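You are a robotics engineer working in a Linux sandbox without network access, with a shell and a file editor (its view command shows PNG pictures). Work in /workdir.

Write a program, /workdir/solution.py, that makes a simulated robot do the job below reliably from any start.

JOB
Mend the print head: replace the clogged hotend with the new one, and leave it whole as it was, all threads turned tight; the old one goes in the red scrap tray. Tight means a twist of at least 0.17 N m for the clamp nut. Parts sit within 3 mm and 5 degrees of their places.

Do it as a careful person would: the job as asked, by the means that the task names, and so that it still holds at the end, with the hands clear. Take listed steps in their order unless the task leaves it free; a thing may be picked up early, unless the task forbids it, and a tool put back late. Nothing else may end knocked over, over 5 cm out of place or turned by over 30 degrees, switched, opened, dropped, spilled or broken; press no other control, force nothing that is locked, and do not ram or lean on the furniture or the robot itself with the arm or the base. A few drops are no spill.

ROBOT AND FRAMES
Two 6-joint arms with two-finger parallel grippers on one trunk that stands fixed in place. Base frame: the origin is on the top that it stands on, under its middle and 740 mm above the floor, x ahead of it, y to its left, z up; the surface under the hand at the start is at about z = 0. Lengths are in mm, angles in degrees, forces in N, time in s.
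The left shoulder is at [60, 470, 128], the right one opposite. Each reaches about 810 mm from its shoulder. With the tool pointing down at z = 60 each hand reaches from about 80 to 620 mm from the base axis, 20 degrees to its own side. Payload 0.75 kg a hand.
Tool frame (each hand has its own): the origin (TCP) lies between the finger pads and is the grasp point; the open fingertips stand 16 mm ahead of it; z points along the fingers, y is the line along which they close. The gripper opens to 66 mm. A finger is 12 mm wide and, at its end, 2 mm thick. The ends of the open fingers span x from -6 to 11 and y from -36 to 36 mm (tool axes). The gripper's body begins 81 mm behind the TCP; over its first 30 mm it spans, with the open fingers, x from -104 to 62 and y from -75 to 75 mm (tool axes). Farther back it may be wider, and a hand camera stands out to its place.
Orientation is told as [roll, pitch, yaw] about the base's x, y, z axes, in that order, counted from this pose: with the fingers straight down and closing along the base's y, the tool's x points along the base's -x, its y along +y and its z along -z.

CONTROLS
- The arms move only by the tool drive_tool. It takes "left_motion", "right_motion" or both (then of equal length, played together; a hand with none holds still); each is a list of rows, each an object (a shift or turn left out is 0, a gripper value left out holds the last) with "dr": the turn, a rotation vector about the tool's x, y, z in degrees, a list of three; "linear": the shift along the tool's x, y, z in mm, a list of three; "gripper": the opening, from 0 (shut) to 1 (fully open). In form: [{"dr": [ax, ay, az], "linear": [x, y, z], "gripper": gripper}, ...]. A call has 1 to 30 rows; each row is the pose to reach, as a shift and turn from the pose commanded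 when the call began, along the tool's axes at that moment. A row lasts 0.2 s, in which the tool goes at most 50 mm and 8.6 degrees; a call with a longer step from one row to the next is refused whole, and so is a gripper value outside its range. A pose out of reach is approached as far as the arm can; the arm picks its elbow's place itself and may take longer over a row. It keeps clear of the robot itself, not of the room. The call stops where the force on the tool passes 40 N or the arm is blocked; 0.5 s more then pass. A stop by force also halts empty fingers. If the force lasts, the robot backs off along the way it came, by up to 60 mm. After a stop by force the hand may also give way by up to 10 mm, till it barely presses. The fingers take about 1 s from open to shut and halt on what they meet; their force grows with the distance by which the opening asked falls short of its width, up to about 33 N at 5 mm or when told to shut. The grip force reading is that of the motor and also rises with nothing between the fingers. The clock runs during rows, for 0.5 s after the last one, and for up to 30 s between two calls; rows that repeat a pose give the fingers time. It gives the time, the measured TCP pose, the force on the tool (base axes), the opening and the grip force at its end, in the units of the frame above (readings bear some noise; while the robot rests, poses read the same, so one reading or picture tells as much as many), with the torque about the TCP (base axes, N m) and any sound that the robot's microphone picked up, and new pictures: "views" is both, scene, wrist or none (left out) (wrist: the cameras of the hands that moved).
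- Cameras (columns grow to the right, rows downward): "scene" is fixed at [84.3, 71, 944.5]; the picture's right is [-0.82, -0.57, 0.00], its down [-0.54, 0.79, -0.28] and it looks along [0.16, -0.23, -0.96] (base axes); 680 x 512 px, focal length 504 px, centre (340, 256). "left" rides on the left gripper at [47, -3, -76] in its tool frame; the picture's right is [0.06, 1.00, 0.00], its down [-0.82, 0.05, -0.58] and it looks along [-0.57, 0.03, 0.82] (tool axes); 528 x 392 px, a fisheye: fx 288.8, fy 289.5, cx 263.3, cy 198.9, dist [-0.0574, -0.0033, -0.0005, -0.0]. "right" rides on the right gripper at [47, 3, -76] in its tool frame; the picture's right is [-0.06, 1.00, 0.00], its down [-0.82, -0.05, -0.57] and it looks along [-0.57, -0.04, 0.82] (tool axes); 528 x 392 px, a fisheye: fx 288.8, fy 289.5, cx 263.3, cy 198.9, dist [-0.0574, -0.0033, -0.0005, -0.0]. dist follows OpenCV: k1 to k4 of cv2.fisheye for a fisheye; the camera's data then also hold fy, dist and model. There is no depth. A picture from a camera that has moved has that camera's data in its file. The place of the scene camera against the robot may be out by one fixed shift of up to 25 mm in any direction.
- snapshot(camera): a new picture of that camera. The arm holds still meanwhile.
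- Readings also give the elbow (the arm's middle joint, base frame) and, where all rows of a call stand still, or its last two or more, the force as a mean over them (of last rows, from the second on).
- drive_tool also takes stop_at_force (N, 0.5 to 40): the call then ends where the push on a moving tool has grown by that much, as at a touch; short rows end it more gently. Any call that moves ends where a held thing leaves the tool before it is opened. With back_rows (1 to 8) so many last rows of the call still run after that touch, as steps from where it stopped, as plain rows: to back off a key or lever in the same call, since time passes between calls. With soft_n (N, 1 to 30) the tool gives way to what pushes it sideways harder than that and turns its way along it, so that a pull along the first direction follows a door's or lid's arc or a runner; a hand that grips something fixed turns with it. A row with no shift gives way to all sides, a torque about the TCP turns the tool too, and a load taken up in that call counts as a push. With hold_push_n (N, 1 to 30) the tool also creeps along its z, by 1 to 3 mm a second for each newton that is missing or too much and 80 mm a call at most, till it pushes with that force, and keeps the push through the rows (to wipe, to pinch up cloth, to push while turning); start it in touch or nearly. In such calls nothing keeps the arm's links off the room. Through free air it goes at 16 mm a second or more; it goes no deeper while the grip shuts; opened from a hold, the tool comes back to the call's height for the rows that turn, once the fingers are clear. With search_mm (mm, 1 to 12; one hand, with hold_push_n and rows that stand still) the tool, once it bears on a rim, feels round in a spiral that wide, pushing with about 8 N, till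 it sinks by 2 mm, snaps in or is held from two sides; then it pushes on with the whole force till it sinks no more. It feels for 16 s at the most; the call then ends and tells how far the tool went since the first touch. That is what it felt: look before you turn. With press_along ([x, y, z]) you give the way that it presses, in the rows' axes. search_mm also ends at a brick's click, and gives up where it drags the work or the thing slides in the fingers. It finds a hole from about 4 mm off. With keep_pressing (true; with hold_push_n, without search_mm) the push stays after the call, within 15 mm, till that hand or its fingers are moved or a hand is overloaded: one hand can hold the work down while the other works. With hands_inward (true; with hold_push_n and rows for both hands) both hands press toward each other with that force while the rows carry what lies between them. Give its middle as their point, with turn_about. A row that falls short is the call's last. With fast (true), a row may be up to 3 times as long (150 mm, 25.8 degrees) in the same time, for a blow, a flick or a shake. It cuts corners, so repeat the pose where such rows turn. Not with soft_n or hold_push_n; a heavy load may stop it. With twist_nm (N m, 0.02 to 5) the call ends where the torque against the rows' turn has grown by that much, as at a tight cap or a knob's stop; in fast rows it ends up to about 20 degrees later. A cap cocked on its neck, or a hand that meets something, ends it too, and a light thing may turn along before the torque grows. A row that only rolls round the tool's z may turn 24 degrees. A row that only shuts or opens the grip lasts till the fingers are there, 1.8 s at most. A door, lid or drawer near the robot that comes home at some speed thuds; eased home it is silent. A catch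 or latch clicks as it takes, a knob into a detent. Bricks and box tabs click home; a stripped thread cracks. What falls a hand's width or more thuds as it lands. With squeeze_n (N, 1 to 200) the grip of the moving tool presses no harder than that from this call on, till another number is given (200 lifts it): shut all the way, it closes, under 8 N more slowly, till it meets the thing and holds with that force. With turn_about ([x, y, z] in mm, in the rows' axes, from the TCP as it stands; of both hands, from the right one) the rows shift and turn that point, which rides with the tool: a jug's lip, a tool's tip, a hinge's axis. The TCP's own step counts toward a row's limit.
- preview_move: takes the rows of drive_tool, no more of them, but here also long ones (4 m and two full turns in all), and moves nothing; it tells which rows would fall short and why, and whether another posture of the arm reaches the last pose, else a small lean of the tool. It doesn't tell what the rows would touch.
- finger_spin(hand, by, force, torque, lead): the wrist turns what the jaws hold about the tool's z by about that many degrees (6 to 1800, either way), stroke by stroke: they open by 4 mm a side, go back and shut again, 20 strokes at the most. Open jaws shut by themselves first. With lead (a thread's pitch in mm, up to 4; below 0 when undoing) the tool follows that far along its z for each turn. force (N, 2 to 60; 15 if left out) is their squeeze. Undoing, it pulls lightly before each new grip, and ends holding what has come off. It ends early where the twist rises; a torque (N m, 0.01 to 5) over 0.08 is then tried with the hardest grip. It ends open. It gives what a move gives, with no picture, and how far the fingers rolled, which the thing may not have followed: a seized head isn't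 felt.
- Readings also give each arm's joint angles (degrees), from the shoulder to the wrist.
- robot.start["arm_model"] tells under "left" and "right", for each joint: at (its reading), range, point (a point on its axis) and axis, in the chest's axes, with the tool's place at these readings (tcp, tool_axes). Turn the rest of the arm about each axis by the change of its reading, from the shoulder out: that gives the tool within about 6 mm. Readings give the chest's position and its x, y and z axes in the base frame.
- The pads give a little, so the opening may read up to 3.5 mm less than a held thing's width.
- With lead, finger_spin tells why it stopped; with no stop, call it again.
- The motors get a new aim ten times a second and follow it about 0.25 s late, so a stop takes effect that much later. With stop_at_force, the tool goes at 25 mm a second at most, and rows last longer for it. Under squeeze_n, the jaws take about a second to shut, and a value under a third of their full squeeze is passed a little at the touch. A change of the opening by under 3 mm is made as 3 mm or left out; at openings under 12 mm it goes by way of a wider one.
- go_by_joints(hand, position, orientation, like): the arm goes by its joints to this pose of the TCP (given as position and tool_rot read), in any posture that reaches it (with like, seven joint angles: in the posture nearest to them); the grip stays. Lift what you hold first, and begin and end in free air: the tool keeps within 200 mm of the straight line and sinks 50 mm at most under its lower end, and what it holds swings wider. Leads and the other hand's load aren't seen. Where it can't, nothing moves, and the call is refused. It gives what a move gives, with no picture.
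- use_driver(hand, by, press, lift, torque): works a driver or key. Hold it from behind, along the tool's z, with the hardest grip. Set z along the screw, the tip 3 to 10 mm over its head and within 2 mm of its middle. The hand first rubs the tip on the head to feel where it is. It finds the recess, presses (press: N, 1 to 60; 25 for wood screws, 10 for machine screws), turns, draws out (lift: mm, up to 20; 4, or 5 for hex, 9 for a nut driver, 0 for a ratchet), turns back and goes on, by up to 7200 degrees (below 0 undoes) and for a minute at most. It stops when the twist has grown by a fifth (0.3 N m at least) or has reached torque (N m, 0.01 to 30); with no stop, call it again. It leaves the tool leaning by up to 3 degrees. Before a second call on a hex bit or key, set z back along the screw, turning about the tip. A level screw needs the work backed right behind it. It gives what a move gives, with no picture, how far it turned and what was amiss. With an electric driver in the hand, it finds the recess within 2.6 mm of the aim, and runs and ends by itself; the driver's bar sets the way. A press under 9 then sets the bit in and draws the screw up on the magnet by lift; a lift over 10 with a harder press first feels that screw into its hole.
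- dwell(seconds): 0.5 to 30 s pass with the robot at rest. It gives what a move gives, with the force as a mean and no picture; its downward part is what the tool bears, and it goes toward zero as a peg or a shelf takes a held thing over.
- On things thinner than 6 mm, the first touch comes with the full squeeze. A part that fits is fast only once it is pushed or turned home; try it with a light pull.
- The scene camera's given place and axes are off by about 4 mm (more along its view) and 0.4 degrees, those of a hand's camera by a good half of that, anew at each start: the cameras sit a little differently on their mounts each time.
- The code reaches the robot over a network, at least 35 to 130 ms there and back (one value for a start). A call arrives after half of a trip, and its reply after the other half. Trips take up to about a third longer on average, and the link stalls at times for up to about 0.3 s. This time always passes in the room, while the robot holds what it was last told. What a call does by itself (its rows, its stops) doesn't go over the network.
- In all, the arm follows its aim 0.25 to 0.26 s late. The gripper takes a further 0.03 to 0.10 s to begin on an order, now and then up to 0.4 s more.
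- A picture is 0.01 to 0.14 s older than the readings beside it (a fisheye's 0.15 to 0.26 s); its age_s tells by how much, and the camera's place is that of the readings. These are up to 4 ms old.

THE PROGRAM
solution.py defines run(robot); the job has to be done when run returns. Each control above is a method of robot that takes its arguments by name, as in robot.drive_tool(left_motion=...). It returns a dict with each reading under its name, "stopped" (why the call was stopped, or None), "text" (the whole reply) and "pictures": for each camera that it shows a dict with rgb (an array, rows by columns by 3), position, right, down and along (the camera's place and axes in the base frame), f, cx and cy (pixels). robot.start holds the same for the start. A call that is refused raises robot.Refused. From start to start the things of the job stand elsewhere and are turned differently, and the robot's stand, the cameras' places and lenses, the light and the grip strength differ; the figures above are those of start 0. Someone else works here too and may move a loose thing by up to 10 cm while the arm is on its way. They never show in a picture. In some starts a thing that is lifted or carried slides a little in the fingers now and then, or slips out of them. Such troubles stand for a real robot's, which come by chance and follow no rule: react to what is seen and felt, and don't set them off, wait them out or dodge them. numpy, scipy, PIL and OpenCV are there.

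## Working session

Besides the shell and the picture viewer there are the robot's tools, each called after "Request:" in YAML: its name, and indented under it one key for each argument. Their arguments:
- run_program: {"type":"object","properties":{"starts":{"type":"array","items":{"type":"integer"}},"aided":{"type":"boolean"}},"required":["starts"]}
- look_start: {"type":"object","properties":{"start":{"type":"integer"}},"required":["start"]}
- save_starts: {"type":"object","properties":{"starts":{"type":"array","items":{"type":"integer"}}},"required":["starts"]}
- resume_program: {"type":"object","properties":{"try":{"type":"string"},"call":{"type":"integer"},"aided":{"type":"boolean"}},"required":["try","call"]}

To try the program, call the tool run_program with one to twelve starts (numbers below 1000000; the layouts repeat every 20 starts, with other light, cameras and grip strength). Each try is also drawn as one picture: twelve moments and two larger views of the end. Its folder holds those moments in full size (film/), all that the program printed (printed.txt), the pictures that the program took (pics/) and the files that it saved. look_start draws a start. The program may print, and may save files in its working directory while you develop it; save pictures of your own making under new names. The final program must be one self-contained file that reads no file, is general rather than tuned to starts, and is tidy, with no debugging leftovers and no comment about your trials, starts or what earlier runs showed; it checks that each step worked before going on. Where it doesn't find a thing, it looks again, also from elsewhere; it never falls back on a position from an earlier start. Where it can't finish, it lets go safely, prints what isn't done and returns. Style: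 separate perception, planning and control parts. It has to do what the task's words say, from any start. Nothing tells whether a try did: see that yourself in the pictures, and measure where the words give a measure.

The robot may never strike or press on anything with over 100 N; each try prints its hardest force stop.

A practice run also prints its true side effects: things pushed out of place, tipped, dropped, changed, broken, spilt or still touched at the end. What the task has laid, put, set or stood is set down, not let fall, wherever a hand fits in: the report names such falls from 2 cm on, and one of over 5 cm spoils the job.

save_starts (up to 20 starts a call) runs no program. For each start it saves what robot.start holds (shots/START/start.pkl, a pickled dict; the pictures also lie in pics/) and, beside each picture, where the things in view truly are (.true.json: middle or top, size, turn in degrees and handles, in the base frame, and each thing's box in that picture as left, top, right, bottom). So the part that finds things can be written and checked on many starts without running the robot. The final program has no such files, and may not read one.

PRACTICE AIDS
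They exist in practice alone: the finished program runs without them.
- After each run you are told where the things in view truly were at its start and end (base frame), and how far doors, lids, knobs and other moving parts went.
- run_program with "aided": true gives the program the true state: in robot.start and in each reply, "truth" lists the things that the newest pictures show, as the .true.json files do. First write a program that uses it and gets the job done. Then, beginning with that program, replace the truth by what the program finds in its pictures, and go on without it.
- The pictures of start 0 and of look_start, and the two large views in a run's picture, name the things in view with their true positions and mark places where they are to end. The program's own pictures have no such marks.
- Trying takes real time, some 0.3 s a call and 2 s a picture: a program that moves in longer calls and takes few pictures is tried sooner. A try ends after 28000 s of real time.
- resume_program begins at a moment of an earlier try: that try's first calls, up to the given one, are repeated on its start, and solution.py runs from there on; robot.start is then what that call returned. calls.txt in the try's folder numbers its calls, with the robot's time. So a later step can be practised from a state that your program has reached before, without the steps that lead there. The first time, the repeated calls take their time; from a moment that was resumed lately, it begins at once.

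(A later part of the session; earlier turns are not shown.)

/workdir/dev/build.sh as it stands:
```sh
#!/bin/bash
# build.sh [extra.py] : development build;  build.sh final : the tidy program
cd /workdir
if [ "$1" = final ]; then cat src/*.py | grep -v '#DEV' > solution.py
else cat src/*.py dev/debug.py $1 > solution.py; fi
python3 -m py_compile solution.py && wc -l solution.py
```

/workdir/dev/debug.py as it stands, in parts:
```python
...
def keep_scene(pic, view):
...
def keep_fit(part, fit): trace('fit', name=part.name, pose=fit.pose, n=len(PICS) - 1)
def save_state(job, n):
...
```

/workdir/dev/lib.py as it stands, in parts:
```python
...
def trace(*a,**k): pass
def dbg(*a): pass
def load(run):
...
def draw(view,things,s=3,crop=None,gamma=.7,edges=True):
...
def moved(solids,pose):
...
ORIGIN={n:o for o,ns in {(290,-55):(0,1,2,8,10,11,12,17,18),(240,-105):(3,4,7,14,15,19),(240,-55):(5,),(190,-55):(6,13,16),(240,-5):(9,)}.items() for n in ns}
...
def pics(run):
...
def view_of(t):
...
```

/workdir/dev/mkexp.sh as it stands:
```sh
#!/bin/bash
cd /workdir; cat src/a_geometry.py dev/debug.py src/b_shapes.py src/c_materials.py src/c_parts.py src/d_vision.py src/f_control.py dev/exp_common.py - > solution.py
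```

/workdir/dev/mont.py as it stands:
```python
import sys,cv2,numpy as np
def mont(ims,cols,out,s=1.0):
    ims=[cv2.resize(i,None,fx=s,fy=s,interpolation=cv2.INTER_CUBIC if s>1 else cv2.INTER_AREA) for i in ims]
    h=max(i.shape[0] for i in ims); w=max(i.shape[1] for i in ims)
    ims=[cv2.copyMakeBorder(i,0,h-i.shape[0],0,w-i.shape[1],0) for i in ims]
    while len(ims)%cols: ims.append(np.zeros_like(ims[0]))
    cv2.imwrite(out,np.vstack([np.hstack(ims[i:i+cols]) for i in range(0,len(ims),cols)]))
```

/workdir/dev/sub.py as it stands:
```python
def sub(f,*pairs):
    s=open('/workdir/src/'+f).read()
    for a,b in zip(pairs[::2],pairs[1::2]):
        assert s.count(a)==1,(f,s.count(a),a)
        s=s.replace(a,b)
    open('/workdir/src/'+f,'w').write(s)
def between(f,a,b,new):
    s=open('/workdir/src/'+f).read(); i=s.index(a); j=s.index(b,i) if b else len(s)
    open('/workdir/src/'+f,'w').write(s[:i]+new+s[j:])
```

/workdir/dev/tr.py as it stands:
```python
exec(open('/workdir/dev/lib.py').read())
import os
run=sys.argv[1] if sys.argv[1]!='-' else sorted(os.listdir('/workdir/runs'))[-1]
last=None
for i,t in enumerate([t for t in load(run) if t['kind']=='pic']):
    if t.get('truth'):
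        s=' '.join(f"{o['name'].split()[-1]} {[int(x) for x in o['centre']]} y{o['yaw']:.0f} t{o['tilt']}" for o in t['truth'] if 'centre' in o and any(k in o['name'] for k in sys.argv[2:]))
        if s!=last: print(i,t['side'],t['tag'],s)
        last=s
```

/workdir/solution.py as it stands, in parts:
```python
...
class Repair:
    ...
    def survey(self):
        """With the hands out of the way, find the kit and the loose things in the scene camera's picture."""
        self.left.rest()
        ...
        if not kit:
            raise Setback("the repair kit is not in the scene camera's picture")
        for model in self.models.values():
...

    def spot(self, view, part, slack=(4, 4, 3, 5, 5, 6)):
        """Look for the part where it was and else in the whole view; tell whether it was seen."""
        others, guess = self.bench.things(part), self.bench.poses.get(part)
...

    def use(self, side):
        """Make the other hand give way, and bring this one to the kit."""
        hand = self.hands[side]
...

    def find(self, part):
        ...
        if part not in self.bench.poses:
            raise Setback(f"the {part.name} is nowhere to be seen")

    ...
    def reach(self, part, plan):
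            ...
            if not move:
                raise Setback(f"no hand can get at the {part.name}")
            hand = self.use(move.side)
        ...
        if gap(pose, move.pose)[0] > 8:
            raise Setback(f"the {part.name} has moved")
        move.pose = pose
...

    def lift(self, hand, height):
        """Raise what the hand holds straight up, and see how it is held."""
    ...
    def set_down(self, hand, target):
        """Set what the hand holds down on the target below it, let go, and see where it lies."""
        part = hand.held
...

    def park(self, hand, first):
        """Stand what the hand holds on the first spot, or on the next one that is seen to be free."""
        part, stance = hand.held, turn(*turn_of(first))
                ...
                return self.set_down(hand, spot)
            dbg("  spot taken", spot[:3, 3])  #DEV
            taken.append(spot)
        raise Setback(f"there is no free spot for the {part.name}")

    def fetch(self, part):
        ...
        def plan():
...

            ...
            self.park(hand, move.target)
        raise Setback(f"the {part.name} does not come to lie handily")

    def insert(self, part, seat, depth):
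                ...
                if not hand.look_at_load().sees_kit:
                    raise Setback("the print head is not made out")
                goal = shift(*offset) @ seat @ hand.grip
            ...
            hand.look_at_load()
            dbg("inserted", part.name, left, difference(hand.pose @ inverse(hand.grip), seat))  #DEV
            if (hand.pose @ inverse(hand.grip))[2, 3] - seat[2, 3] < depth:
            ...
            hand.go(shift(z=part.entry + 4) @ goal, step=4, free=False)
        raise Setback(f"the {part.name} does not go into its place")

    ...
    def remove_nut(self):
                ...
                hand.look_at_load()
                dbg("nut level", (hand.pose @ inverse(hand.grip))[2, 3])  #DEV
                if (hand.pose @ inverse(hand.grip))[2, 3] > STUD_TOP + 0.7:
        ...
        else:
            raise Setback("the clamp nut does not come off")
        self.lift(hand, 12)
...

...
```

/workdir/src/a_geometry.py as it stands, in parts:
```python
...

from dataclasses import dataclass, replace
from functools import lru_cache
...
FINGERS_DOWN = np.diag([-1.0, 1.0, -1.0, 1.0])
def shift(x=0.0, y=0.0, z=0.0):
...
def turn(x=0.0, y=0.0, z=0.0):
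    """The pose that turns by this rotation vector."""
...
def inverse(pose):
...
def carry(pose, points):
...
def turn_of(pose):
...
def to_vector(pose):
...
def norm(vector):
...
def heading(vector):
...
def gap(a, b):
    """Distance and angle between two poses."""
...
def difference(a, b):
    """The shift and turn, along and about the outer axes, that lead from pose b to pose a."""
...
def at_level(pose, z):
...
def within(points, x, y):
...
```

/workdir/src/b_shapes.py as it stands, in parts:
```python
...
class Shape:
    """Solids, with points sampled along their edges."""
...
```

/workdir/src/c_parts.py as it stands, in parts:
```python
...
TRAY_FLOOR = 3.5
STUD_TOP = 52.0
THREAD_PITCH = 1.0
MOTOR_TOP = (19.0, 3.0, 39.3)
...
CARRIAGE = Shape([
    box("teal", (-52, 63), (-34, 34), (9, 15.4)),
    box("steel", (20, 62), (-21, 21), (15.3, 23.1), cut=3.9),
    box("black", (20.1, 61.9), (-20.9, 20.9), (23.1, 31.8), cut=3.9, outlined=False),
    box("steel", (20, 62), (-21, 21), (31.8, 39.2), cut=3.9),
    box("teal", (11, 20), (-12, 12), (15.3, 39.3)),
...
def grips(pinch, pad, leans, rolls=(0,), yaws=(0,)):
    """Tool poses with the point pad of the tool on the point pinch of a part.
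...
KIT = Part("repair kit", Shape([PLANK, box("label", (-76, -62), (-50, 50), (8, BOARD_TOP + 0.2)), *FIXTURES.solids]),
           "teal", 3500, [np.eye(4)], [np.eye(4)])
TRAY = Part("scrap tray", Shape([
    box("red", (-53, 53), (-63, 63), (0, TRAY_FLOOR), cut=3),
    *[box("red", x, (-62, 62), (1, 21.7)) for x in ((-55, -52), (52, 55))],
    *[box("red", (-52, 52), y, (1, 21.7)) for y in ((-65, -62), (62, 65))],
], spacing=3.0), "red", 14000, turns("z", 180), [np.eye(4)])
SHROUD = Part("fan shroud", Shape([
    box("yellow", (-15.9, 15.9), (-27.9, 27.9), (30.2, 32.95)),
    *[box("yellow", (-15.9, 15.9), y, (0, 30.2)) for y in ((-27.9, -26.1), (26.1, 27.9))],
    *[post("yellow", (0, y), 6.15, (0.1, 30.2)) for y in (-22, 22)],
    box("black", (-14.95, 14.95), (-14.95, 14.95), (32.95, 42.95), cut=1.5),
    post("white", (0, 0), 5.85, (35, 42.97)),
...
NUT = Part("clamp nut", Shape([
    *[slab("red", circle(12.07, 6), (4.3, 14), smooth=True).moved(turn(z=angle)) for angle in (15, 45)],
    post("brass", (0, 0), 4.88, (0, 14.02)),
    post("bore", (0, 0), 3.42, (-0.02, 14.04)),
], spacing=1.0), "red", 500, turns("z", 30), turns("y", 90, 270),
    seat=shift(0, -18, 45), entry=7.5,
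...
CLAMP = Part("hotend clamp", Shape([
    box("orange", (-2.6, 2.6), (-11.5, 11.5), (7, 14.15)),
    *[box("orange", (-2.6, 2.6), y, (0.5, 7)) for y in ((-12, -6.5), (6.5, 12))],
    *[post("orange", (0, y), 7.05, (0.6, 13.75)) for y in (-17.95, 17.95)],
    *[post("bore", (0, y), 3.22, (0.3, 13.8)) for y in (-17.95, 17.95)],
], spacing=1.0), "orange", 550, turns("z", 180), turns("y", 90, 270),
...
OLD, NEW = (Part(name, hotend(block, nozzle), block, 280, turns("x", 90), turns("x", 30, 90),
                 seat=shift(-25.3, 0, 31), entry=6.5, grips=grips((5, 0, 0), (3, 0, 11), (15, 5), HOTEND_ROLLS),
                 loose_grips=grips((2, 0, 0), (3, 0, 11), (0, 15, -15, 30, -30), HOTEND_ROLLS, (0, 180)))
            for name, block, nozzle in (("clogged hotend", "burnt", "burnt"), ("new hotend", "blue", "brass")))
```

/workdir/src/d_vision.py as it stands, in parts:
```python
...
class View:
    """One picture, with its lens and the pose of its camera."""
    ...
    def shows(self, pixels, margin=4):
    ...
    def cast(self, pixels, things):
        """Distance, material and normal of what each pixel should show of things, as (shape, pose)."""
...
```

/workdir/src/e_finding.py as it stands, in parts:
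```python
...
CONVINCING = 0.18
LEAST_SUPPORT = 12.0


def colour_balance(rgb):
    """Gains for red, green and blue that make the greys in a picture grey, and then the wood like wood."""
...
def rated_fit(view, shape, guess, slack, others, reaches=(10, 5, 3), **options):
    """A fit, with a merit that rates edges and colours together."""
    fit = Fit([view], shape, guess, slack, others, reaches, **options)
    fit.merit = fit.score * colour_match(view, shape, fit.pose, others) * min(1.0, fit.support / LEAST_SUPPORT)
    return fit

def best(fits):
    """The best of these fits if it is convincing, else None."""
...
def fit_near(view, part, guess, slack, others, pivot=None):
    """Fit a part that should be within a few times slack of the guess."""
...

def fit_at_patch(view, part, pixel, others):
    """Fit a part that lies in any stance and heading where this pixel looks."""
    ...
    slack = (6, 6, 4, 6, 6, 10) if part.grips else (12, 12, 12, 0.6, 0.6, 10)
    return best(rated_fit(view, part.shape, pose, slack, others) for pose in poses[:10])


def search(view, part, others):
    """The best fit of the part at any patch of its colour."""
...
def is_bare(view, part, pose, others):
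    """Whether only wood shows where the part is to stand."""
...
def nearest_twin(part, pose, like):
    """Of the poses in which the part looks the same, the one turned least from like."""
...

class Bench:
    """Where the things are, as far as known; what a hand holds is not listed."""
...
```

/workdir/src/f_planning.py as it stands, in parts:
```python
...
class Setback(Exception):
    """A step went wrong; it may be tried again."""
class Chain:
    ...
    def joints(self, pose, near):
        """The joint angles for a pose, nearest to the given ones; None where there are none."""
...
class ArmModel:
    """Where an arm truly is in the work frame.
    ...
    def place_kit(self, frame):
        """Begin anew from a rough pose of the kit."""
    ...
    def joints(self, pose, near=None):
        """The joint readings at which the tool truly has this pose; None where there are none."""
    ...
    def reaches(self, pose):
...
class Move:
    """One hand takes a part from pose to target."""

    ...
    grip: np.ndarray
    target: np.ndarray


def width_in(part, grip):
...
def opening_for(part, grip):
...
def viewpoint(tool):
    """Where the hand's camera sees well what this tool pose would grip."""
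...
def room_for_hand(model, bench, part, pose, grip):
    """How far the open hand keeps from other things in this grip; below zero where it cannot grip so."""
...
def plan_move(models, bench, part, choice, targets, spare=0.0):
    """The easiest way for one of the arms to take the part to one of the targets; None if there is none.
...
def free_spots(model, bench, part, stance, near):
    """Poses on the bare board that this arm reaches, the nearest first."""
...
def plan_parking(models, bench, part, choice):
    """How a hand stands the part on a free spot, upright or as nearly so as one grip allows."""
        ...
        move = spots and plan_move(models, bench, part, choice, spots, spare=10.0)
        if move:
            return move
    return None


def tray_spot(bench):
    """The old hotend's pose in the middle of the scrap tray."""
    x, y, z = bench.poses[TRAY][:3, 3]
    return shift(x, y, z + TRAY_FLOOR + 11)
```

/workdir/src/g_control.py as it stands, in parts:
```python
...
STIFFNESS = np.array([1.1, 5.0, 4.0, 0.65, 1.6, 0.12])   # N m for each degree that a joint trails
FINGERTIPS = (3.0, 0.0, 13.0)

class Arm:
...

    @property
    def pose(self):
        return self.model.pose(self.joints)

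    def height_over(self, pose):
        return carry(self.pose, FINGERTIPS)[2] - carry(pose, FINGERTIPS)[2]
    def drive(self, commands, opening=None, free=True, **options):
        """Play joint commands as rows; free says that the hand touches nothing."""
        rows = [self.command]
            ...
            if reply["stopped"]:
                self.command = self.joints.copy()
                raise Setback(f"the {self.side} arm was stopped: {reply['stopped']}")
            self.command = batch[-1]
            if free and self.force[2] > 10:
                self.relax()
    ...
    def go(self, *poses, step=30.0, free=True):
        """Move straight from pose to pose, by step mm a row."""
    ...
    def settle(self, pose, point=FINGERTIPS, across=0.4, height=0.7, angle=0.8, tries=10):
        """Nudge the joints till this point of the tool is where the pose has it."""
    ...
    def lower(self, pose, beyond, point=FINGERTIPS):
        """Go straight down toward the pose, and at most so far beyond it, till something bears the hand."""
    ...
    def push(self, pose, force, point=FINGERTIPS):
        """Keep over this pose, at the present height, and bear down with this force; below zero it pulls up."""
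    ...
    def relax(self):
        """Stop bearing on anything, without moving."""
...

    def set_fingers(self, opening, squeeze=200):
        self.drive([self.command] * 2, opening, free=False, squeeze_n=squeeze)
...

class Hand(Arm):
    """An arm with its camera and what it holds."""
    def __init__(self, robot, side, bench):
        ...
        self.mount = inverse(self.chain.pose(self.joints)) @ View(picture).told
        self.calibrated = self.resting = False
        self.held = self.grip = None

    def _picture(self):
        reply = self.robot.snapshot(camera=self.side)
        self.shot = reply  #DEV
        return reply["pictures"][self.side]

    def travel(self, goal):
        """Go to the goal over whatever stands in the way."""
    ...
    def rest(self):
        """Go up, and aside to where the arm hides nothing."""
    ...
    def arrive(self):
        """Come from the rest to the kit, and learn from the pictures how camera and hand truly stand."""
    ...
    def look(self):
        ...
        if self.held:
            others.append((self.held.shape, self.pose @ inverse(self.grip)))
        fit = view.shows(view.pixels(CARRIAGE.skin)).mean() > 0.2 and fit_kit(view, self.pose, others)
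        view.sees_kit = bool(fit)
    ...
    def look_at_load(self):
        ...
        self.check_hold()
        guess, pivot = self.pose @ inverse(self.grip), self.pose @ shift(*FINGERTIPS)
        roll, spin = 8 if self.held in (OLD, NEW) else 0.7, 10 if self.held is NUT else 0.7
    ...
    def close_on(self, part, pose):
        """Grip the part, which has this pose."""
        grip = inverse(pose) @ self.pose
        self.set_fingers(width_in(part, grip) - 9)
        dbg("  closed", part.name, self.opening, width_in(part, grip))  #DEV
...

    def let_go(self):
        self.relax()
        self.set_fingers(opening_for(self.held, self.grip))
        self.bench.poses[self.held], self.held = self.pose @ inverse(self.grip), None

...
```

```bash
cd /workdir && python3 dev/tr.py 025_start4 hotend | tail -2; python3 dev/tr.py 021_start4 clogged | head -5; python3 -c "
import pickle;s=pickle.load(open('shots/0/start.pkl','rb'));print(s['arm_model']['right']['range'])"; cp -r src old/src_ctx3; cat > /tmp/e.py <<'E'
exec(open('/workdir/dev/sub.py').read())
sub('a_geometry.py','from dataclasses','from contextlib import suppress\nfrom dataclasses')
sub('e_finding.py',' * min(1.0, fit.support / LEAST_SUPPORT)','','LEAST_SUPPORT = 12.0\n','',
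'''def fit_at_patch(''','''def share_in_view(view, shape, pose, others=()):
    """How much of the shape is in the picture and not hidden by other things."""
    points = carry(pose, shape.skin)
    pixels = view.pixels(points)
    return np.mean(view.shows(pixels) & (view.cast(pixels, others)[0] > norm(points - view.pose[:3, 3]) - 8))


def fit_at_patch(''',
'''    return best(rated_fit(view, part.shape, pose, slack, others) for pose in poses[:10])
''','''    fits = [rated_fit(view, part.shape, pose, slack, others) for pose in poses[:10]]
    return best(fit for fit in fits if share_in_view(view, part.shape, fit.pose, others) > 0.45)
''')
between('e_finding.py','class Bench:',None,'''def seat_for(part, pose):
    """The part's seat, turned as little from this pose as the part allows."""
    return part.seat @ turn(z=heading(pose[:3, 0])) if part is NUT else nearest_twin(part, part.seat, pose)


def is_mounted(part, pose):
    """Whether a part with this pose is in its seat or on the pins that lead there."""
    off = difference(pose, seat_for(part, pose))
    return norm(off[:2]) < 5 and -5 < off[2] < part.entry + 1 and norm(off[3:]) < 20


class Bench:
    """Where the things are, as far as known; what a hand holds is not listed."""

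    def __init__(self):
        self.poses = {KIT: np.eye(4), **{part: part.seat for part in (SHROUD, NUT, CLAMP, OLD)}}
        self.tightened = False

    def things(self, *but):
        return [(part.shape, pose) for part, pose in self.poses.items() if part not in but]

    def whereabouts(self, part):
        """One of "head", "tray" and "bench", or None where the part's place is not known."""
        if part not in self.poses:
            return None
        middle = carry(self.poses[part], part.shape.corners).mean(0)
        if within(middle, (-55, 65), (-38, 38)):
            return "head"
        if TRAY in self.poses and within(carry(inverse(self.poses[TRAY]), middle), (-45, 45), (-55, 55)):
            return "tray"
        return "bench"

    def is_home(self, part):
        distance, angle = gap(self.poses[part], seat_for(part, self.poses[part]))
        return distance < 2.3 and (self.tightened if part is NUT else angle < 4)

    def kit_as_built(self):
        """The kit together with the parts that are on the print head."""
        solids = [solid.moved(pose) for part, pose in self.poses.items() for solid in part.shape.solids
                  if part is KIT or self.whereabouts(part) == "head"]
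        return replace(KIT, shape=Shape(solids))
''')
open('/workdir/src/f_planning.py','a').write('''

def tasks_left(bench):
    """What is still to do, in order, as (action, part)."""
    unfitted = [NEW, CLAMP, NUT, SHROUD]
    while unfitted and bench.whereabouts(unfitted[0]) == "head" and bench.is_home(unfitted[0]):
        unfitted.pop(0)
    in_the_way = [part for part in unfitted[1:] or unfitted if bench.whereabouts(part) == "head"]
    scrap = [] if bench.whereabouts(OLD) == "tray" else [("scrap", OLD)]
    return [("take off", part) for part in reversed(in_the_way)] + scrap + [("fit", part) for part in unfitted]
''')
sub('g_control.py','''        """Play joint commands as rows; free says that the hand touches nothing."""''',
'''        """Play joint commands as rows, or till a twist stops them; free says that the hand should touch nothing."""''',
'''                self.command = self.joints.copy()
                raise''','''                self.command = self.joints.copy()
                if "twist_nm" in options and norm(self.force) < 30:
                    return
                raise''')
between('g_control.py','    def set_fingers','class Hand','''    def set_fingers(self, opening):
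        self.drive([self.command] * 2, opening, free=False)

    def roll(self, wrist, rise=0.0, step=22.0, **options):
        """Turn the wrist alone to this angle, by step degrees a row, while the hand rises."""
        end = self.chain.joints(shift(z=rise) @ self.chain.pose(self.command), self.command)
        end[5] = wrist
        count = int(abs(wrist - self.command[5]) / step) + 1
        self.drive([*np.linspace(self.command, end, count + 1)[1:], end], free=False, fast=step > 8, **options)

    def twist(self, wrist, torque):
        """Turn the wrist on in short steps, at most to this angle, till it meets this torque; give the most it met."""
        readings = [0.0]
        while self.command[5] < wrist and np.mean(readings[-2:]) < torque:
            self.roll(self.command[5] + 2, step=8)
            readings.append(self.torque[2] - WRIST_FRICTION)
        dbg("   twist", self.command[5], self.joints[5], np.array(readings), self.force)  #DEV
        return np.convolve(readings, [0.5, 0.5]).max()


''')
sub('g_control.py','FINGERTIPS = (3.0','WRIST_FRICTION = 0.04                                    # N m that the wrist reads when it turns freely\nFINGERTIPS = (3.0',
'self.calibrated = self.resting = False','self.calibrated = self.resting = self.pressing = False',
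'''    def _picture(self):''','''    @property
    def load_pose(self):
        return self.pose @ inverse(self.grip)

    def _picture(self):''',
'(self.held.shape, self.pose @ inverse(self.grip))','(self.held.shape, self.load_pose)',
'guess, pivot = self.pose @ inverse(self.grip),','guess, pivot = self.load_pose,',
'self.held = self.pose @ inverse(self.grip), None','self.held = self.load_pose, None',
'view.shows(view.pixels(CARRIAGE.skin)).mean() > 0.2','share_in_view(view, CARRIAGE, np.eye(4)) > 0.2',
'self.set_fingers(width_in(part, grip) - 9)','self.set_fingers(0 if part is NUT else width_in(part, grip) - 9)')
E
python3 /tmp/e.py; cat > src/h_job.py <<'E'


# =============================================================================
# Control: finding, taking and putting things
# =============================================================================


class Handling:
    """Both hands at the bench."""

    def __init__(self, robot):
        self.robot, self.bench = robot, Bench()
        self.right, self.left = Hand(robot, "right", self.bench), Hand(robot, "left", self.bench)
        self.hands = {"right": self.right, "left": self.left}
        self.models = {side: hand.model for side, hand in self.hands.items()}
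        self.move = None

    def survey(self):
        """With the hands out of the way, find the kit and the loose things in the scene camera's picture."""
        self.left.rest()
        self.right.rest()
        picture = self.robot.snapshot(camera="scene")["pictures"]["scene"]
        view = View(picture, colour_balance(picture["rgb"]))
        kit = search(view, self.bench.kit_as_built(), [])
        if not kit:
            raise Setback("the repair kit is not in the scene camera's picture")
        for model in self.models.values():
            model.place_kit(shift(*kit.pose[:2, 3]) @ turn(z=heading(kit.pose[:3, 0])))
        view.pose = inverse(kit.pose) @ view.pose
        keep_scene(picture, view)  #DEV
        for part in (TRAY, NEW, SHROUD, CLAMP, NUT, OLD):
            if self.bench.whereabouts(part) != "head":
                self.spot(view, part)

    def spot(self, view, part, slack=(4, 4, 3, 5, 5, 6)):
        """Look for the part where it was and else in the whole view; tell whether it was seen."""
        others, guess = self.bench.things(part), self.bench.poses.get(part)
        fit = guess is not None and fit_near(view, part, guess, slack, others)
        if not fit or fit.merit < 0.3:
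            fit = best([fit, search(view, part, others)])
        if fit:
            self.bench.poses[part] = fit.pose if guess is None else nearest_twin(part, fit.pose, guess)
            dbg("  spot", part.name, fit.merit, fit.support, to_vector(self.bench.poses[part]))  #DEV
            keep_fit(part, fit)  #DEV
        else: dbg("  NOT SPOTTED", part.name)  #DEV
        return bool(fit)

    def confirm(self, hand, part):
        """See from the hand how the part lies; forget its place if it is not there."""
        expected = self.bench.whereabouts(part)
        if not self.spot(hand.look(), part):
            del self.bench.poses[part]
        if self.bench.whereabouts(part) != expected:
            raise Setback(f"the {part.name} is not where it was expected")

    def use(self, side):
        """Make the other hand give way, and bring this one to the kit."""
        hand, other = (self.right, self.left) if side == "right" else (self.left, self.right)
        if not other.pressing:
            other.rest()
        if hand.resting:
            hand.arrive()
        return hand

    def find(self, part):
        """Where the part's place is not known, look for it with each hand's camera from all over the bench."""
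        for side, x, y in product(self.hands, (0, -120, 80), (0, 150, 280)):
            goal = shift(x, y * self.hands[side].outward, 150) @ FINGERS_DOWN
            if part not in self.bench.poses and self.models[side].reaches(goal):
                hand = self.use(side)
                with suppress(Setback):
                    hand.travel(goal)
                self.spot(hand.look(), part)
        if part not in self.bench.poses:
            raise Setback(f"the {part.name} is nowhere to be seen")

    def reach(self, part, plan):
        """Bring open fingers round the part, planning the move anew from each closer look; give the hand."""
        move = plan(self.models, self.bench, part)
        for _ in range(5):
            if not move:
                raise Setback(f"no hand can get at the {part.name}")
            hand = self.use(move.side)
            dbg("reach", part.name, move.side, to_vector(move.pose @ move.grip @ FINGERS_DOWN), "to", to_vector(move.target @ move.grip @ FINGERS_DOWN))  #DEV
            hand.set_fingers(66)
            hand.travel(viewpoint(move.pose @ move.grip))
            self.confirm(hand, part)
            earlier, move = move, plan(self.models, self.bench, part)
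            if move and move.side == earlier.side and np.less(gap(move.pose, earlier.pose), (20, 100)).all():
                break
        else:
            raise Setback(f"the {part.name} does not stay where it is seen")
        hand.set_fingers(opening_for(part, move.grip))
        hand.travel(move.pose @ move.grip @ shift(z=-26))
        self.spot(hand.look(), part, (1.5, 1.5, 1.5, 2, 2, 2))
        pose = nearest_twin(part, self.bench.poses[part], move.pose)
        if gap(pose, move.pose)[0] > 8:
            raise Setback(f"the {part.name} has moved")
        hand.settle(pose @ move.grip @ shift(z=-24), across=1.2, height=3, angle=1.5)
        hand.go(pose @ move.grip @ shift(z=-1), step=8)
        hand.settle(pose @ move.grip, across=0.6, height=1.0, tries=6)
        self.move = replace(move, pose=pose)
        return hand

    def grasp(self, part, plan):
        hand = self.reach(part, plan)
        hand.close_on(part, self.move.pose)
        return hand

    def set_down(self, hand, target):
        """Set what the hand holds down on the target below it, let go, and see where it lies."""
        hand.go(shift(z=6) @ target @ hand.grip, step=10)
        hand.settle(shift(z=5) @ target @ hand.grip, across=2, height=1.5, tries=4)
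        hand.lower(target @ hand.grip, beyond=12)
        self.release(hand)

    def release(self, hand):
        hand.check_hold()
        part = hand.held
        hand.let_go()
        hand.withdraw()
        self.confirm(hand, part)

    def park(self, hand, first):
        """Stand what the hand holds on the first spot, or on the next one that is seen to be free."""
        part, stance = hand.held, turn(*turn_of(first))
        taken = []
        for spot in [first] + free_spots(self.right.model, self.bench, part, stance, first[:2, 3]):
            if any(gap(spot, other)[0] < 45 for other in taken):
                continue
            if room_for_hand(hand.model, self.bench, part, shift(z=1.5) @ spot, hand.grip) < 8:
                continue
            hand.travel(shift(z=35) @ spot @ hand.grip @ shift(x=25))
            view = hand.look_at_load()
            if is_bare(view, part, spot, self.bench.things(KIT) + [(part.shape, hand.load_pose)]):
                hand.travel(shift(z=25) @ spot @ hand.grip)
                return self.set_down(hand, spot)
            dbg("  spot taken", spot[:3, 3])  #DEV
            taken.append(spot)
        raise Setback(f"there is no free spot for the {part.name}")

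    def clear_hands(self):
        """Put down whatever the hands still hold, and take them out of the way."""
        for hand in self.hands.values():
            with suppress(Setback):
                hand.check_hold()
                if hand.held and not is_mounted(hand.held, hand.load_pose):
                    self.park(hand, self.move.pose if self.move.target is hand.held.seat else self.move.target)
            with suppress(Setback):
                hand.check_hold()
                if hand.held:
                    hand.lower(hand.pose, beyond=hand.pose[2, 3])
            with suppress(Setback):
                if hand.held:
                    hand.let_go()
                hand.rest()


# =============================================================================
# Control: the repair
# =============================================================================

WRIST_STROKE = 165.0                                # degrees to either side
STROKE_RISE = THREAD_PITCH * WRIST_STROKE / 180
NUT_PAD = (0.0, 0.0, 12.0)
TIGHT, TIGHT_AIM = 0.20, 0.27                       # N m; the job asks for 0.17 at least
MOST_SETBACKS, MOST_TASKS = 15, 40


class Repair(Handling):
    """Does the tasks that are left one by one; after a setback it surveys the bench anew."""

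    def carry_out(self):
        actions = {"take off": self.take_off, "scrap": self.scrap, "fit": self.fit}
        setbacks, surveyed = 0, False
        for _ in range(MOST_TASKS):
            try:
                if not surveyed or not tasks_left(self.bench):
                    self.survey()
                    surveyed = True
                for part in (TRAY, NEW, SHROUD, CLAMP, NUT, OLD):
                    self.find(part)
                if not tasks_left(self.bench):
                    break
                action, part = tasks_left(self.bench)[0]
                save_state(self, _); dbg("== TASK", action, part.name)  #DEV
                actions[action](part)
            except Setback as setback:
                print(f"Setback: {setback}.")
                dbg("SETBACK", setback)  #DEV
                setbacks, surveyed = setbacks + 1, False
                self.clear_hands()
                if setbacks >= MOST_SETBACKS:
                    break
        self.clear_hands()

    def take_off(self, part):
        mounted = is_mounted(part, self.bench.poses[part])
        if mounted and part is SHROUD:
            self.pull_shroud()
        elif mounted and part is NUT:
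            self.unscrew_nut()
        else:
            self.grasp(part, plan_removal)
        hand = self.hands[self.move.side]
        hand.lift(max(part.entry + 8, 15))
        self.park(hand, self.move.target)

    def pull_shroud(self):
        """Pull the shroud off its pegs, while the shut left fingers press on the motor from the side."""
        left, right, tip = self.use("left"), self.right, (3.7, 0, 16)
        press = shift(*MOTOR_TOP) @ turn(z=45) @ turn(y=48) @ turn(z=-45) @ FINGERS_DOWN @ inverse(shift(*tip))
        aside, near = shift(20, 60, 70) @ press, shift(8, 8, 30) @ press
        left.go(aside)
        left.set_fingers(0)
        try:
            left.pressing = True
            left.go(near)
            left.look()
            left.go(shift(z=12) @ press, step=10)
            left.look()
            left.settle(shift(z=9) @ press, tip, across=1, height=1.5, tries=5)
            if abs(left.lower(press, 8, tip)) > 5:
                raise Setback("the left fingers did not come down on the motor")
            for force in (9, 18, 26):
                left.push(left.pose, force, tip)
            self.grasp(SHROUD, plan_unmounting)
            start = right.pose
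            for force in range(4, 35, 3):
                right.push(start, -force)
                if right.height_over(start) > SHROUD.entry - 2:
                    break
            else:
                right.relax()
                raise Setback("the fan shroud does not come off")
            right.go(shift(z=16) @ start, free=False)
        finally:
            left.pressing = False
            left.relax()
            left.go(near, aside, step=15)
            left.rest()

    def grip_nut(self, wrist):
        """With the open fingers round the nut, wind the wrist to this angle and grip; give the nut's level."""
        hand = self.right
        hand.roll(wrist)
        self.spot(hand.look(), NUT, (0.3, 0.3, 1.5, 1, 1, 10))
        if not is_mounted(NUT, self.bench.poses[NUT]):
            raise Setback("the clamp nut is not on its stud")
        nut = at_level(NUT.seat, self.bench.poses[NUT][2, 3]) @ turn(z=heading(-hand.pose[:3, 0]))
        hand.settle(nut @ NUT.grips[0], NUT_PAD, across=0.5, tries=6)
        hand.close_on(NUT, nut)
        return nut[2, 3]

    def unscrew_nut(self):
        hand, levels = self.reach(NUT, plan_unmounting), np.zeros(0)
        self.bench.tightened = False
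        for _ in range(12):
            levels = np.append(levels[-2:], self.grip_nut(WRIST_STROKE)) + STROKE_RISE
            if len(levels) == 1:
                hand.push(hand.pose, 10, NUT_PAD)
                hand.roll(WRIST_STROKE - 50, step=6)
                hand.relax()
            hand.roll(-WRIST_STROKE, STROKE_RISE)
            if np.median(levels) > THREAD_END:
                on_stud = hand.pose
                hand.go(shift(z=4.5) @ on_stud, step=2, free=False)
                hand.look_at_load()
                dbg("nut level", hand.load_pose[2, 3], hand.height_over(on_stud), hand.force)  #DEV
                if hand.load_pose[2, 3] > THREAD_END + 1.7:
                    return
                hand.lower(on_stud, 1, NUT_PAD)
            hand.let_go()
        raise Setback("the clamp nut does not come off")

    def scrap(self, part):
        hand = self.fetch(part, plan_scrapping)
        hand.travel(shift(z=50) @ tray_spot(self.bench) @ hand.grip @ shift(x=40))
        if not self.spot(hand.look_at_load(), TRAY):
            raise Setback("the scrap tray is not where it was seen")
        hand.travel(shift(z=30) @ tray_spot(self.bench) @ hand.grip)
        self.set_down(hand, tray_spot(self.bench))

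    def fetch(self, part, plan):
        """Lift the part in a grip that suits the plan; where there is none, lay the part handier first."""
        def plan_or_relay(*state):
            return plan(*state) or plan_relaying(*state)

        for _ in range(5):
            hand = self.grasp(part, plan_or_relay)
            hand.lift(25)
            if not self.move.interim:
                return hand
            self.park(hand, self.move.target)
        raise Setback(f"the {part.name} does not come to lie handily")

    def fit(self, part):
        if part is NUT:
            return self.fit_nut()
        hand = self.fetch(part, plan_fitting)
        self.insert(part, 6.5 if part is SHROUD else 1.5)
        if part is SHROUD:
            self.press_home(part)
        self.release(hand)
        dbg("FITTED", part.name, difference(self.bench.poses[part], seat_for(part, self.bench.poses[part])))  #DEV

    def insert(self, part, depth):
        """Lower the part in the right hand toward its seat, till it is less than depth above it."""
        hand = self.right
        hand.travel(shift(z=part.entry + 6) @ seat_for(part, hand.load_pose if part is NUT else part.seat) @ hand.grip)
        for offset in ((0, 0), (0, 0), (0.8, 0), (-0.8, 0), (0, 0.8), (0, -0.8)):
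            for height, across in ((4, 1.0), (2.5, 0.4)):
                if not hand.look_at_load().sees_kit:
                    raise Setback("the print head is not made out")
                goal, middle = shift(*offset) @ seat_for(part, hand.load_pose) @ hand.grip, inverse(hand.grip)[:3, 3]
                hand.settle(shift(z=part.entry + height) @ goal, middle, across, height=1.2)
            hand.lower(goal, 4, middle)
            hand.look_at_load()
            dbg("inserted", part.name, hand.height_over(goal), difference(hand.load_pose, seat_for(part, hand.load_pose)))  #DEV
            if (hand.height_over(goal) + hand.load_pose[2, 3] - part.seat[2, 3]) / 2 < depth:
                return
            hand.lift(part.entry + 4 - hand.height_over(goal))
        raise Setback(f"the {part.name} does not go into its place")

    def press_home(self, part):
        hand = self.right
        goal = part.seat @ hand.grip
        for force in range(8, 34, 4):
            hand.push(goal, force, inverse(hand.grip)[:3, 3])

    def fit_nut(self):
        """Start the nut on its stud, unless it is there already, and turn it down till it is tight."""
        hand = self.right
        if is_mounted(NUT, self.bench.poses[NUT]):
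            self.reach(NUT, plan_fitting)
            self.grip_nut(-WRIST_STROKE)
        else:
            self.fetch(NUT, plan_fitting)
            hand.travel(shift(z=20) @ NUT.seat @ hand.grip)
            hand.roll(-WRIST_STROKE + 3, step=8)
            self.insert(NUT, NUT.entry - 0.5)
        for _ in range(12):
            hand.push(hand.pose, 5, NUT_PAD)
            hand.roll(WRIST_STROKE, -STROKE_RISE, step=8, twist_nm=0.1)
            dbg("   stroke", hand.joints[5], hand.torque, hand.force)  #DEV
            if hand.joints[5] < WRIST_STROKE - 30:
                hand.push(hand.pose, 10, NUT_PAD)
                if hand.twist(hand.joints[5] + 30, TIGHT_AIM) > TIGHT:
                    break
            hand.let_go()
            self.grip_nut(-WRIST_STROKE)
        else:
            self.release(hand)
            return self.take_off(NUT)
        self.bench.tightened = True
        self.release(hand)
        if not self.bench.is_home(NUT):
            self.take_off(NUT)


def run(robot):
    trace("start", start=robot.start)  #DEV
    repair = Repair(robot)
    repair.carry_out()
    left = [f"{action} the {part.name}" for action, part in tasks_left(repair.bench)]
    print("Not done: " + ", ".join(left) + "." if left else "The print head is mended.")
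E
cat > /tmp/e.py <<'E'
exec(open('/workdir/dev/sub.py').read())
sub('c_parts.py','STUD_TOP = 52.0\n','THREAD_END = 51.0\n')
sub('f_planning.py','''    target: np.ndarray
''','''    target: np.ndarray
    interim: bool = False
''','''    """One hand takes a part from pose to target."""''','''    """One hand takes a part from pose to target; an interim target is only a parking spot."""''',
'''        if move:
            return move
    return None
''','''        if move:
            return replace(move, interim=True)
    return None


def plan_unmounting(models, bench, part):
    return plan_parking({"right": models["right"]}, bench, part, part.grips)


def plan_relaying(models, bench, part):
    return plan_parking(models, bench, part, part.loose_grips)


def plan_removal(models, bench, part):
    return plan_unmounting(models, bench, part) or plan_relaying(models, bench, part)
''','''def tasks_left''','''def plan_scrapping(models, bench, part):
    return plan_move(models, bench, part, part.grips, [tray_spot(bench)], spare=-0.5)


def tasks_left''')
sub('g_control.py','''    def let_go(self):''','''    def lift(self, height):
        """Raise the held part straight up, and see how it is held."""
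        start = self.pose
        for rise in np.arange(6, height, 8):
            self.go(shift(z=rise) @ start, step=4, free=False)
            dbg("   lift", rise, difference(self.pose, start), self.force)  #DEV
            if self.force[2] < -12:
                raise Setback(f"the {self.held.name} does not come free")
        self.go(shift(z=height) @ start, step=8)
        self.look_at_load()

    def let_go(self):''')
E
python3 /tmp/e.py; cat > /tmp/a.py <<'E'
exec(open('/workdir/dev/lib.py').read())
st=pickle.load(open(f'shots/4/start.pkl','rb')); M={s:ArmModel(st,s) for s in ('right','left')}
for o in set(ORIGIN.values()):
  for m in M.values(): m.place_kit(shift(*o))
  B=Bench(); B.poses={KIT:np.eye(4),OLD:OLD.seat,TRAY:shift(-10,-190,9.3)}
  print(o,[(round(room_for_hand(M['right'].__class__ and M['right'],B,OLD,T,g),1)) for T in (OLD.seat,tray_spot(B)) for g in (OLD.grips[0],OLD.grips[13],OLD.grips[13+5],OLD.grips[13+9],OLD.grips[13+12])])
E
python3 /tmp/a.py
```

```text
12 right  hotend [213, -107, 31] y-90 t9 clamp [238, -107, 38] y-91 t0 hotend [229, -296, 24] y-90 t6
14 right  hotend [213, -108, 31] y-90 t9 clamp [238, -107, 38] y-91 t0 hotend [229, -296, 24] y-90 t6
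1 left  hotend [215, -105, 31] y-90 t0
5 right  hotend [215, -104, 31] y-91 t5
7 right  hotend [215, -104, 31] y-90 t5
9 right  hotend [215, -103, 31] y-91 t6
15 right  hotend [215, -104, 31] y-90 t7
[[-175.0, 175.0], [-104.0, 70.0], [0.0, 0.0], [2.0, 178.0], [-175.0, 175.0], [-105.0, 126.0], [-175.0, 175.0]]
(240, -5) [np.float64(3.9), np.float64(2.9), np.float64(2.9), np.float64(2.9), np.float64(2.9), np.float64(4.7), np.float64(5.5), np.float64(1.8), np.float64(-0.6), np.float64(-1.6)]
(240, -105) [np.float64(3.9), np.float64(2.9), np.float64(2.9), np.float64(2.9), np.float64(2.9), np.float64(4.7), np.float64(5.5), np.float64(1.8), np.float64(-0.6), np.float64(-1.6)]
(240, -55) [np.float64(3.9), np.float64(2.9), np.float64(2.9), np.float64(2.9), np.float64(2.9), np.float64(4.7), np.float64(5.5), np.float64(1.8), np.float64(-0.6), np.float64(-1.6)]
(290, -55) [np.float64(3.9), np.float64(2.9), np.float64(2.9), np.float64(2.9), np.float64(2.9), np.float64(4.7), np.float64(5.5), np.float64(1.8), np.float64(-0.6), np.float64(-1.6)]
(190, -55) [np.float64(3.9), np.float64(2.9), np.float64(2.9), np.float64(2.9), np.float64(2.9), np.float64(4.7), np.float64(5.5), np.float64(1.8), np.float64(-0.6), np.float64(-1.6)]
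```

```bash
cd /workdir && python3 dev/tr.py 023_start4 "new hot"; python3 dev/tr.py 021_start4 hotend | cut -c1-100| head -12; cat > /tmp/a.py <<'E'
exec(open('/workdir/dev/lib.py').read())
Q=pics('023_start4'); v=view_of(Q[7])
cv2.imwrite('view/a.png',draw(v,[],s=2.5,edges=False))
E
python3 /tmp/a.py; ls view
```

```text
0 right  hotend [194, 53, 20] y-68 t17
2 right  hotend [194, 53, 44] y-68 t17
3 right  hotend [211, -104, 49] y-90 t1
4 right  hotend [215, -106, 42] y-90 t2
5 right  hotend [214, -104, 31] y-90 t2
12 right  hotend [215, -104, 31] y-90 t6
13 right  hotend [215, -104, 31] y-91 t6
19 right  hotend [215, -105, 31] y-90 t9
20 right  hotend [215, -104, 31] y-90 t9
21 right  hotend [214, -104, 31] y-90 t9
24 right  hotend [214, -105, 31] y-90 t9
1 left  hotend [194, 53, 20] y-68 t17 clamp [240, -105, 38] y-90 t0 hotend [215, -105, 31] y-90 t0
5 right  hotend [194, 54, 20] y-68 t17 clamp [240, -105, 38] y-90 t0 hotend [215, -104, 31] y-91 t5
6 right  hotend [194, 54, 20] y-68 t17 clamp [240, -104, 38] y-90 t0 hotend [215, -104, 31] y-91 t5
7 right  hotend [194, 54, 20] y-68 t17 clamp [240, -104, 38] y-90 t0 hotend [215, -104, 31] y-90 t5
9 right  hotend [194, 54, 20] y-68 t17 clamp [240, -104, 38] y-90 t0 hotend [215, -103, 31] y-91 t6
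15 right  hotend [194, 54, 20] y-68 t17 clamp [240, -105, 38] y-89 t0 hotend [215, -104, 31] y-90 t7
16 right  hotend [195, 55, 20] y-68 t17 clamp [240, -104, 38] y-90 t0 hotend [215, -103, 31] y-91 t8
17 right  hotend [195, 55, 20] y-68 t17 clamp [240, -104, 38] y-90 t0 hotend [215, -103, 31] y-91 t9
18 right  hotend [194, 53, 20] y-68 t17 clamp [239, -106, 39] y-90 t0 hotend [214, -105, 32] y-90 t9
19 right  hotend [194, 53, 20] y-68 t17 clamp [239, -106, 38] y-90 t0 hotend [215, -105, 31] y-91 t9
20 right  hotend [194, 53, 20] y-68 t17 clamp [240, -105, 38] y-90 t0 hotend [215, -105, 31] y-90 t9
21 right  hotend [194, 53, 20] y-68 t17 clamp [239, -105, 38] y-90 t0 hotend [214, -105, 31] y-91 t9
a.png
b.png
m.png
```

```bash
cd /workdir && sed -i 's/\[tray_spot(bench)\], spare=-0.5)/[tray_spot(bench)])/' src/f_planning.py && dev/build.sh && cat > dev/brief.sh <<'E'
#!/bin/bash
# brief.sh : key lines of every start of the latest run
n=$(ls /workdir/runs | tail -1 | cut -d_ -f1); n=${1:-$n}
for d in /workdir/runs/${n}_*; do echo "--- $(basename $d): $(tail -1 $d/printed.txt | cut -c1-150)"; grep -E "${G:-TASK|SETBACK|!!|NOT SPOT|FITTED|twist|nut level|inserted|taken}" $d/dbg.txt | sed -E 's/ +/ /g; s/\[ /[/g; s/ \]/]/g' | cut -c1-${W:-200}; done
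E
chmod +x dev/brief.sh
```

```text
1789 solution.py
```

Request:
run_program:
  starts: [0,6]
  aided: true

```text
start 0: the program ran to its end; ended at 952 s after 622 calls; force stops 0; side effects: none; picture: runs/026_start0/film.png
truly, at the start (base frame, mm): new hotend middle [177.0, 72.0, 11.0], turned -19.0 degrees; hotend clamp middle [290.0, -55.0, 38.0], turned -90.0 degrees; clamp nut middle [290.0, -73.0, 52.0], turned -90.0 degrees; fan shroud middle [259.0, -55.0, 37.0], turned -90.0 degrees; clogged hotend middle [265.0, -55.0, 31.0], turned -90.0 degrees; red scrap tray top [280.0, -245.0, 13.0], turned -90.0 degrees; print head carriage middle [297.0, -55.0, 30.0], turned -90.0 degrees; repair kit board middle [320.0, -55.0, 8.0], turned -90.0 degrees; red scrap tray middle [280.0, -245.0, 20.0], turned -90.0 degrees; print head leaflet middle [564.0, -241.0, 133.0], turned -95.0 degrees
truly, at the end (base frame, mm): new hotend middle [264.0, -57.0, 31.0], turned 89.0 degrees; hotend clamp middle [289.0, -57.0, 38.0], turned -90.0 degrees; clamp nut middle [289.0, -74.0, 52.0], turned 48.0 degrees; fan shroud middle [258.0, -56.0, 37.0], turned -90.0 degrees; clogged hotend middle [281.0, -242.0, 24.0], turned -91.0 degrees; red scrap tray top [280.0, -246.0, 13.0], turned -90.0 degrees; yellow towel middle [375.0, 439.0, 25.0], its own corners [[405.0, 539.0, 8.0], [305.0, 458.0, 1.0], [349.0, 318.0, 3.0], [424.0, 486.0, 15.0]], 20% lying open; red scrap tray middle [280.0, -246.0, 20.0], turned -90.0 degrees; print head leaflet middle [564.0, -241.0, 133.0], turned -95.0 degrees
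Setback: no hand can get at the clogged hotend.
Setback: no hand can get at the clogged hotend.
Setback: no hand can get at the clogged hotend.
Setback: no hand can get at the clogged hotend.
Setback: no hand can get at the clogged hotend.
Setback: no hand can get at the clogged hotend.
Setback: no hand can get at the clogged hotend.
Setback: no hand can get at the clogged hotend.
Setback: no hand can get at the clogged hotend.
Setback: no hand can get at the clogged hotend.
Setback: no hand can get at the clogged hotend.
Setback: no hand can get at the clogged hotend.
Setback: no hand can get at the clogged hotend.
Setback: no hand can get at the clogged hotend.
Setback: no hand can get at the clogged hotend.
Not done: scrap the clogged hotend.

start 6: the program ran to its end; ended at 759 s after 505 calls; force stops 0; side effects: none; picture: runs/026_start6/film.png
truly, at the start (base frame, mm): new hotend middle [130.0, 21.0, 20.0], turned -100.0 degrees; hotend clamp middle [190.0, -55.0, 38.0], turned -90.0 degrees; clamp nut middle [190.0, -73.0, 52.0], turned -90.0 degrees; fan shroud middle [159.0, -55.0, 37.0], turned -90.0 degrees; clogged hotend middle [165.0, -55.0, 31.0], turned -90.0 degrees; red scrap tray top [180.0, -245.0, 13.0], turned -90.0 degrees; print head carriage middle [197.0, -55.0, 30.0], turned -90.0 degrees; repair kit board middle [220.0, -55.0, 8.0], turned -90.0 degrees; print head leaflet middle [480.0, -173.0, 133.0], turned -81.0 degrees; red scrap tray middle [180.0, -245.0, 20.0], turned -90.0 degrees
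truly, at the end (base frame, mm): new hotend middle [165.0, -54.0, 31.0], turned -90.0 degrees; hotend clamp middle [252.0, -230.0, 16.0], turned -83.0 degrees; clamp nut middle [190.0, -134.0, 16.0], turned -165.0 degrees; fan shroud middle [272.0, -144.0, 31.0], turned -90.0 degrees; clogged hotend middle [190.0, -232.0, 24.0], turned -91.0 degrees; red scrap tray top [188.0, -235.0, 13.0], turned -91.0 degrees; yellow towel middle [275.0, 439.0, 25.0], its own corners [[305.0, 539.0, 8.0], [205.0, 458.0, 1.0], [249.0, 318.0, 3.0], [324.0, 486.0, 15.0]], 20% lying open; red scrap tray middle [188.0, -235.0, 20.0], turned -91.0 degrees; print head leaflet middle [480.0, -173.0, 133.0], turned -81.0 degrees
Setback: there is no clear way for the hand.
Setback: the hotend clamp is not made out between the fingers.
Setback: the right hand met something.
Setback: the hotend clamp does not stay where it is seen.
Setback: no hand can get at the clogged hotend.
Setback: no hand can get at the clogged hotend.
Setback: no hand can get at the clogged hotend.
Setback: no hand can get at the clogged hotend.
Setback: no hand can get at the clogged hotend.
Setback: no hand can get at the clogged hotend.
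Setback: no hand can get at the clogged hotend.
Setback: no hand can get at the clogged hotend.
Setback: no hand can get at the clogged hotend.
Setback: no hand can get at the clogged hotend.
Setback: no hand can get at the clogged hotend.
Not done: scrap the clogged hotend, fit the hotend clamp, fit the clamp nut, fit the fan shroud.
```

```bash
cd /workdir; dev/brief.sh
```

```text
--- 026_start0: Not done: scrap the clogged hotend.
== TASK take off fan shroud
!! 77.30 pop None
== TASK take off clamp nut
nut level 51.71 0.74 [1.2 1.3 -5.9]
nut level 54.82 2.91 [-0.2 -0.3 -2.6]
== TASK take off hotend clamp
== TASK scrap clogged hotend
== TASK fit new hotend
inserted new hotend 0.12 [0.4 0.35 0.08 -0.65 0.28 -0.35]
FITTED new hotend [-0.06 -0.49 -0.15 1.35 -0.33 -0.18]
== TASK fit hotend clamp
inserted hotend clamp 1.94 [-0.23 -0.27 2.53 -0.46 0.43 0.05]
inserted hotend clamp 0.13 [-0.12 0.37 0.76 -0.48 -0.15 -0.13]
FITTED hotend clamp [0.36 0.62 -0.53 0.04 0. 0.21]
== TASK fit clamp nut
inserted clamp nut 5.85 [-0.04 -0.37 5.87 -0.99 1.01 0.]
!! 715.90 None stopped in row 7 (right hand): the torque grew by the amount asked; the commanded pose is now the measured one
 twist 54.82 51.37 [0. 0.1 0.11 0.1 0.14 0.18 0.13 0.19 0.2 0.24 0.28 0.23 0.32] [-0.8 -1.2 2.6]
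== TASK fit fan shroud
inserted fan shroud 0.94 [0.53 0.09 1.01 -0.17 0.3 0.17]
!! 773.60 snap None
FITTED fan shroud [0.41 -0.59 -0.41 0.04 -0.56 -0.33]
== TASK scrap clogged hotend
SETBACK no hand can get at the clogged hotend
== TASK scrap clogged hotend
SETBACK no hand can get at the clogged hotend
== TASK scrap clogged hotend
SETBACK no hand can get at the clogged hotend
== TASK scrap clogged hotend
SETBACK no hand can get at the clogged hotend
== TASK scrap clogged hotend
SETBACK no hand can get at the clogged hotend
== TASK scrap clogged hotend
SETBACK no hand can get at the clogged hotend
== TASK scrap clogged hotend
SETBACK no hand can get at the clogged hotend
== TASK scrap clogged hotend
SETBACK no hand can get at the clogged hotend
== TASK scrap clogged hotend
SETBACK no hand can get at the clogged hotend
== TASK scrap clogged hotend
SETBACK no hand can get at the clogged hotend
== TASK scrap clogged hotend
SETBACK no hand can get at the clogged hotend
== TASK scrap clogged hotend
SETBACK no hand can get at the clogged hotend
== TASK scrap clogged hotend
SETBACK no hand can get at the clogged hotend
== TASK scrap clogged hotend
SETBACK no hand can get at the clogged hotend
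== TASK scrap clogged hotend
SETBACK no hand can get at the clogged hotend
--- 026_start6: Not done: scrap the clogged hotend, fit the hotend clamp, fit the clamp nut, fit the fan shroud.
== TASK take off fan shroud
SETBACK there is no clear way for the hand
== TASK take off fan shroud
!! 128.40 pop None
== TASK take off clamp nut
nut level 55.15 3.68 [1. -0.2 -1.6]
== TASK take off hotend clamp
== TASK scrap clogged hotend
== TASK fit new hotend
inserted new hotend -0.03 [-0.04 -0.15 -0.13 0.32 -0.38 -0.04]
FITTED new hotend [0.1 0.76 -0.39 -6.64 -0.82 -0.85]
== TASK fit new hotend
inserted new hotend 3.24 [-1.19 -0.06 3.29 -1.05 -0.17 0.23]
inserted new hotend 3.56 [0.38 -0.72 3.4 -0.61 -0.34 0.15]
inserted new hotend -0.22 [0.61 0.51 -0.33 -0.24 -0.42 -0.23]
FITTED new hotend [0.29 0.55 -0.01 -1.82 -0.21 -0.1]
== TASK fit hotend clamp
SETBACK the hotend clamp is not made out between the fingers
 NOT SPOTTED clogged hotend
== TASK fit hotend clamp
SETBACK the right hand met something
 NOT SPOTTED clogged hotend
== TASK fit hotend clamp
SETBACK the hotend clamp does not stay where it is seen
== TASK scrap clogged hotend
SETBACK no hand can get at the clogged hotend
== TASK scrap clogged hotend
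SETBACK no hand can get at the clogged hotend
== TASK scrap clogged hotend
SETBACK no hand can get at the clogged hotend
== TASK scrap clogged hotend
SETBACK no hand can get at the clogged hotend
== TASK scrap clogged hotend
SETBACK no hand can get at the clogged hotend
== TASK scrap clogged hotend
SETBACK no hand can get at the clogged hotend
== TASK scrap clogged hotend
SETBACK no hand can get at the clogged hotend
== TASK scrap clogged hotend
SETBACK no hand can get at the clogged hotend
== TASK scrap clogged hotend
SETBACK no hand can get at the clogged hotend
== TASK scrap clogged hotend
SETBACK no hand can get at the clogged hotend
== TASK scrap clogged hotend
SETBACK no hand can get at the clogged hotend
```

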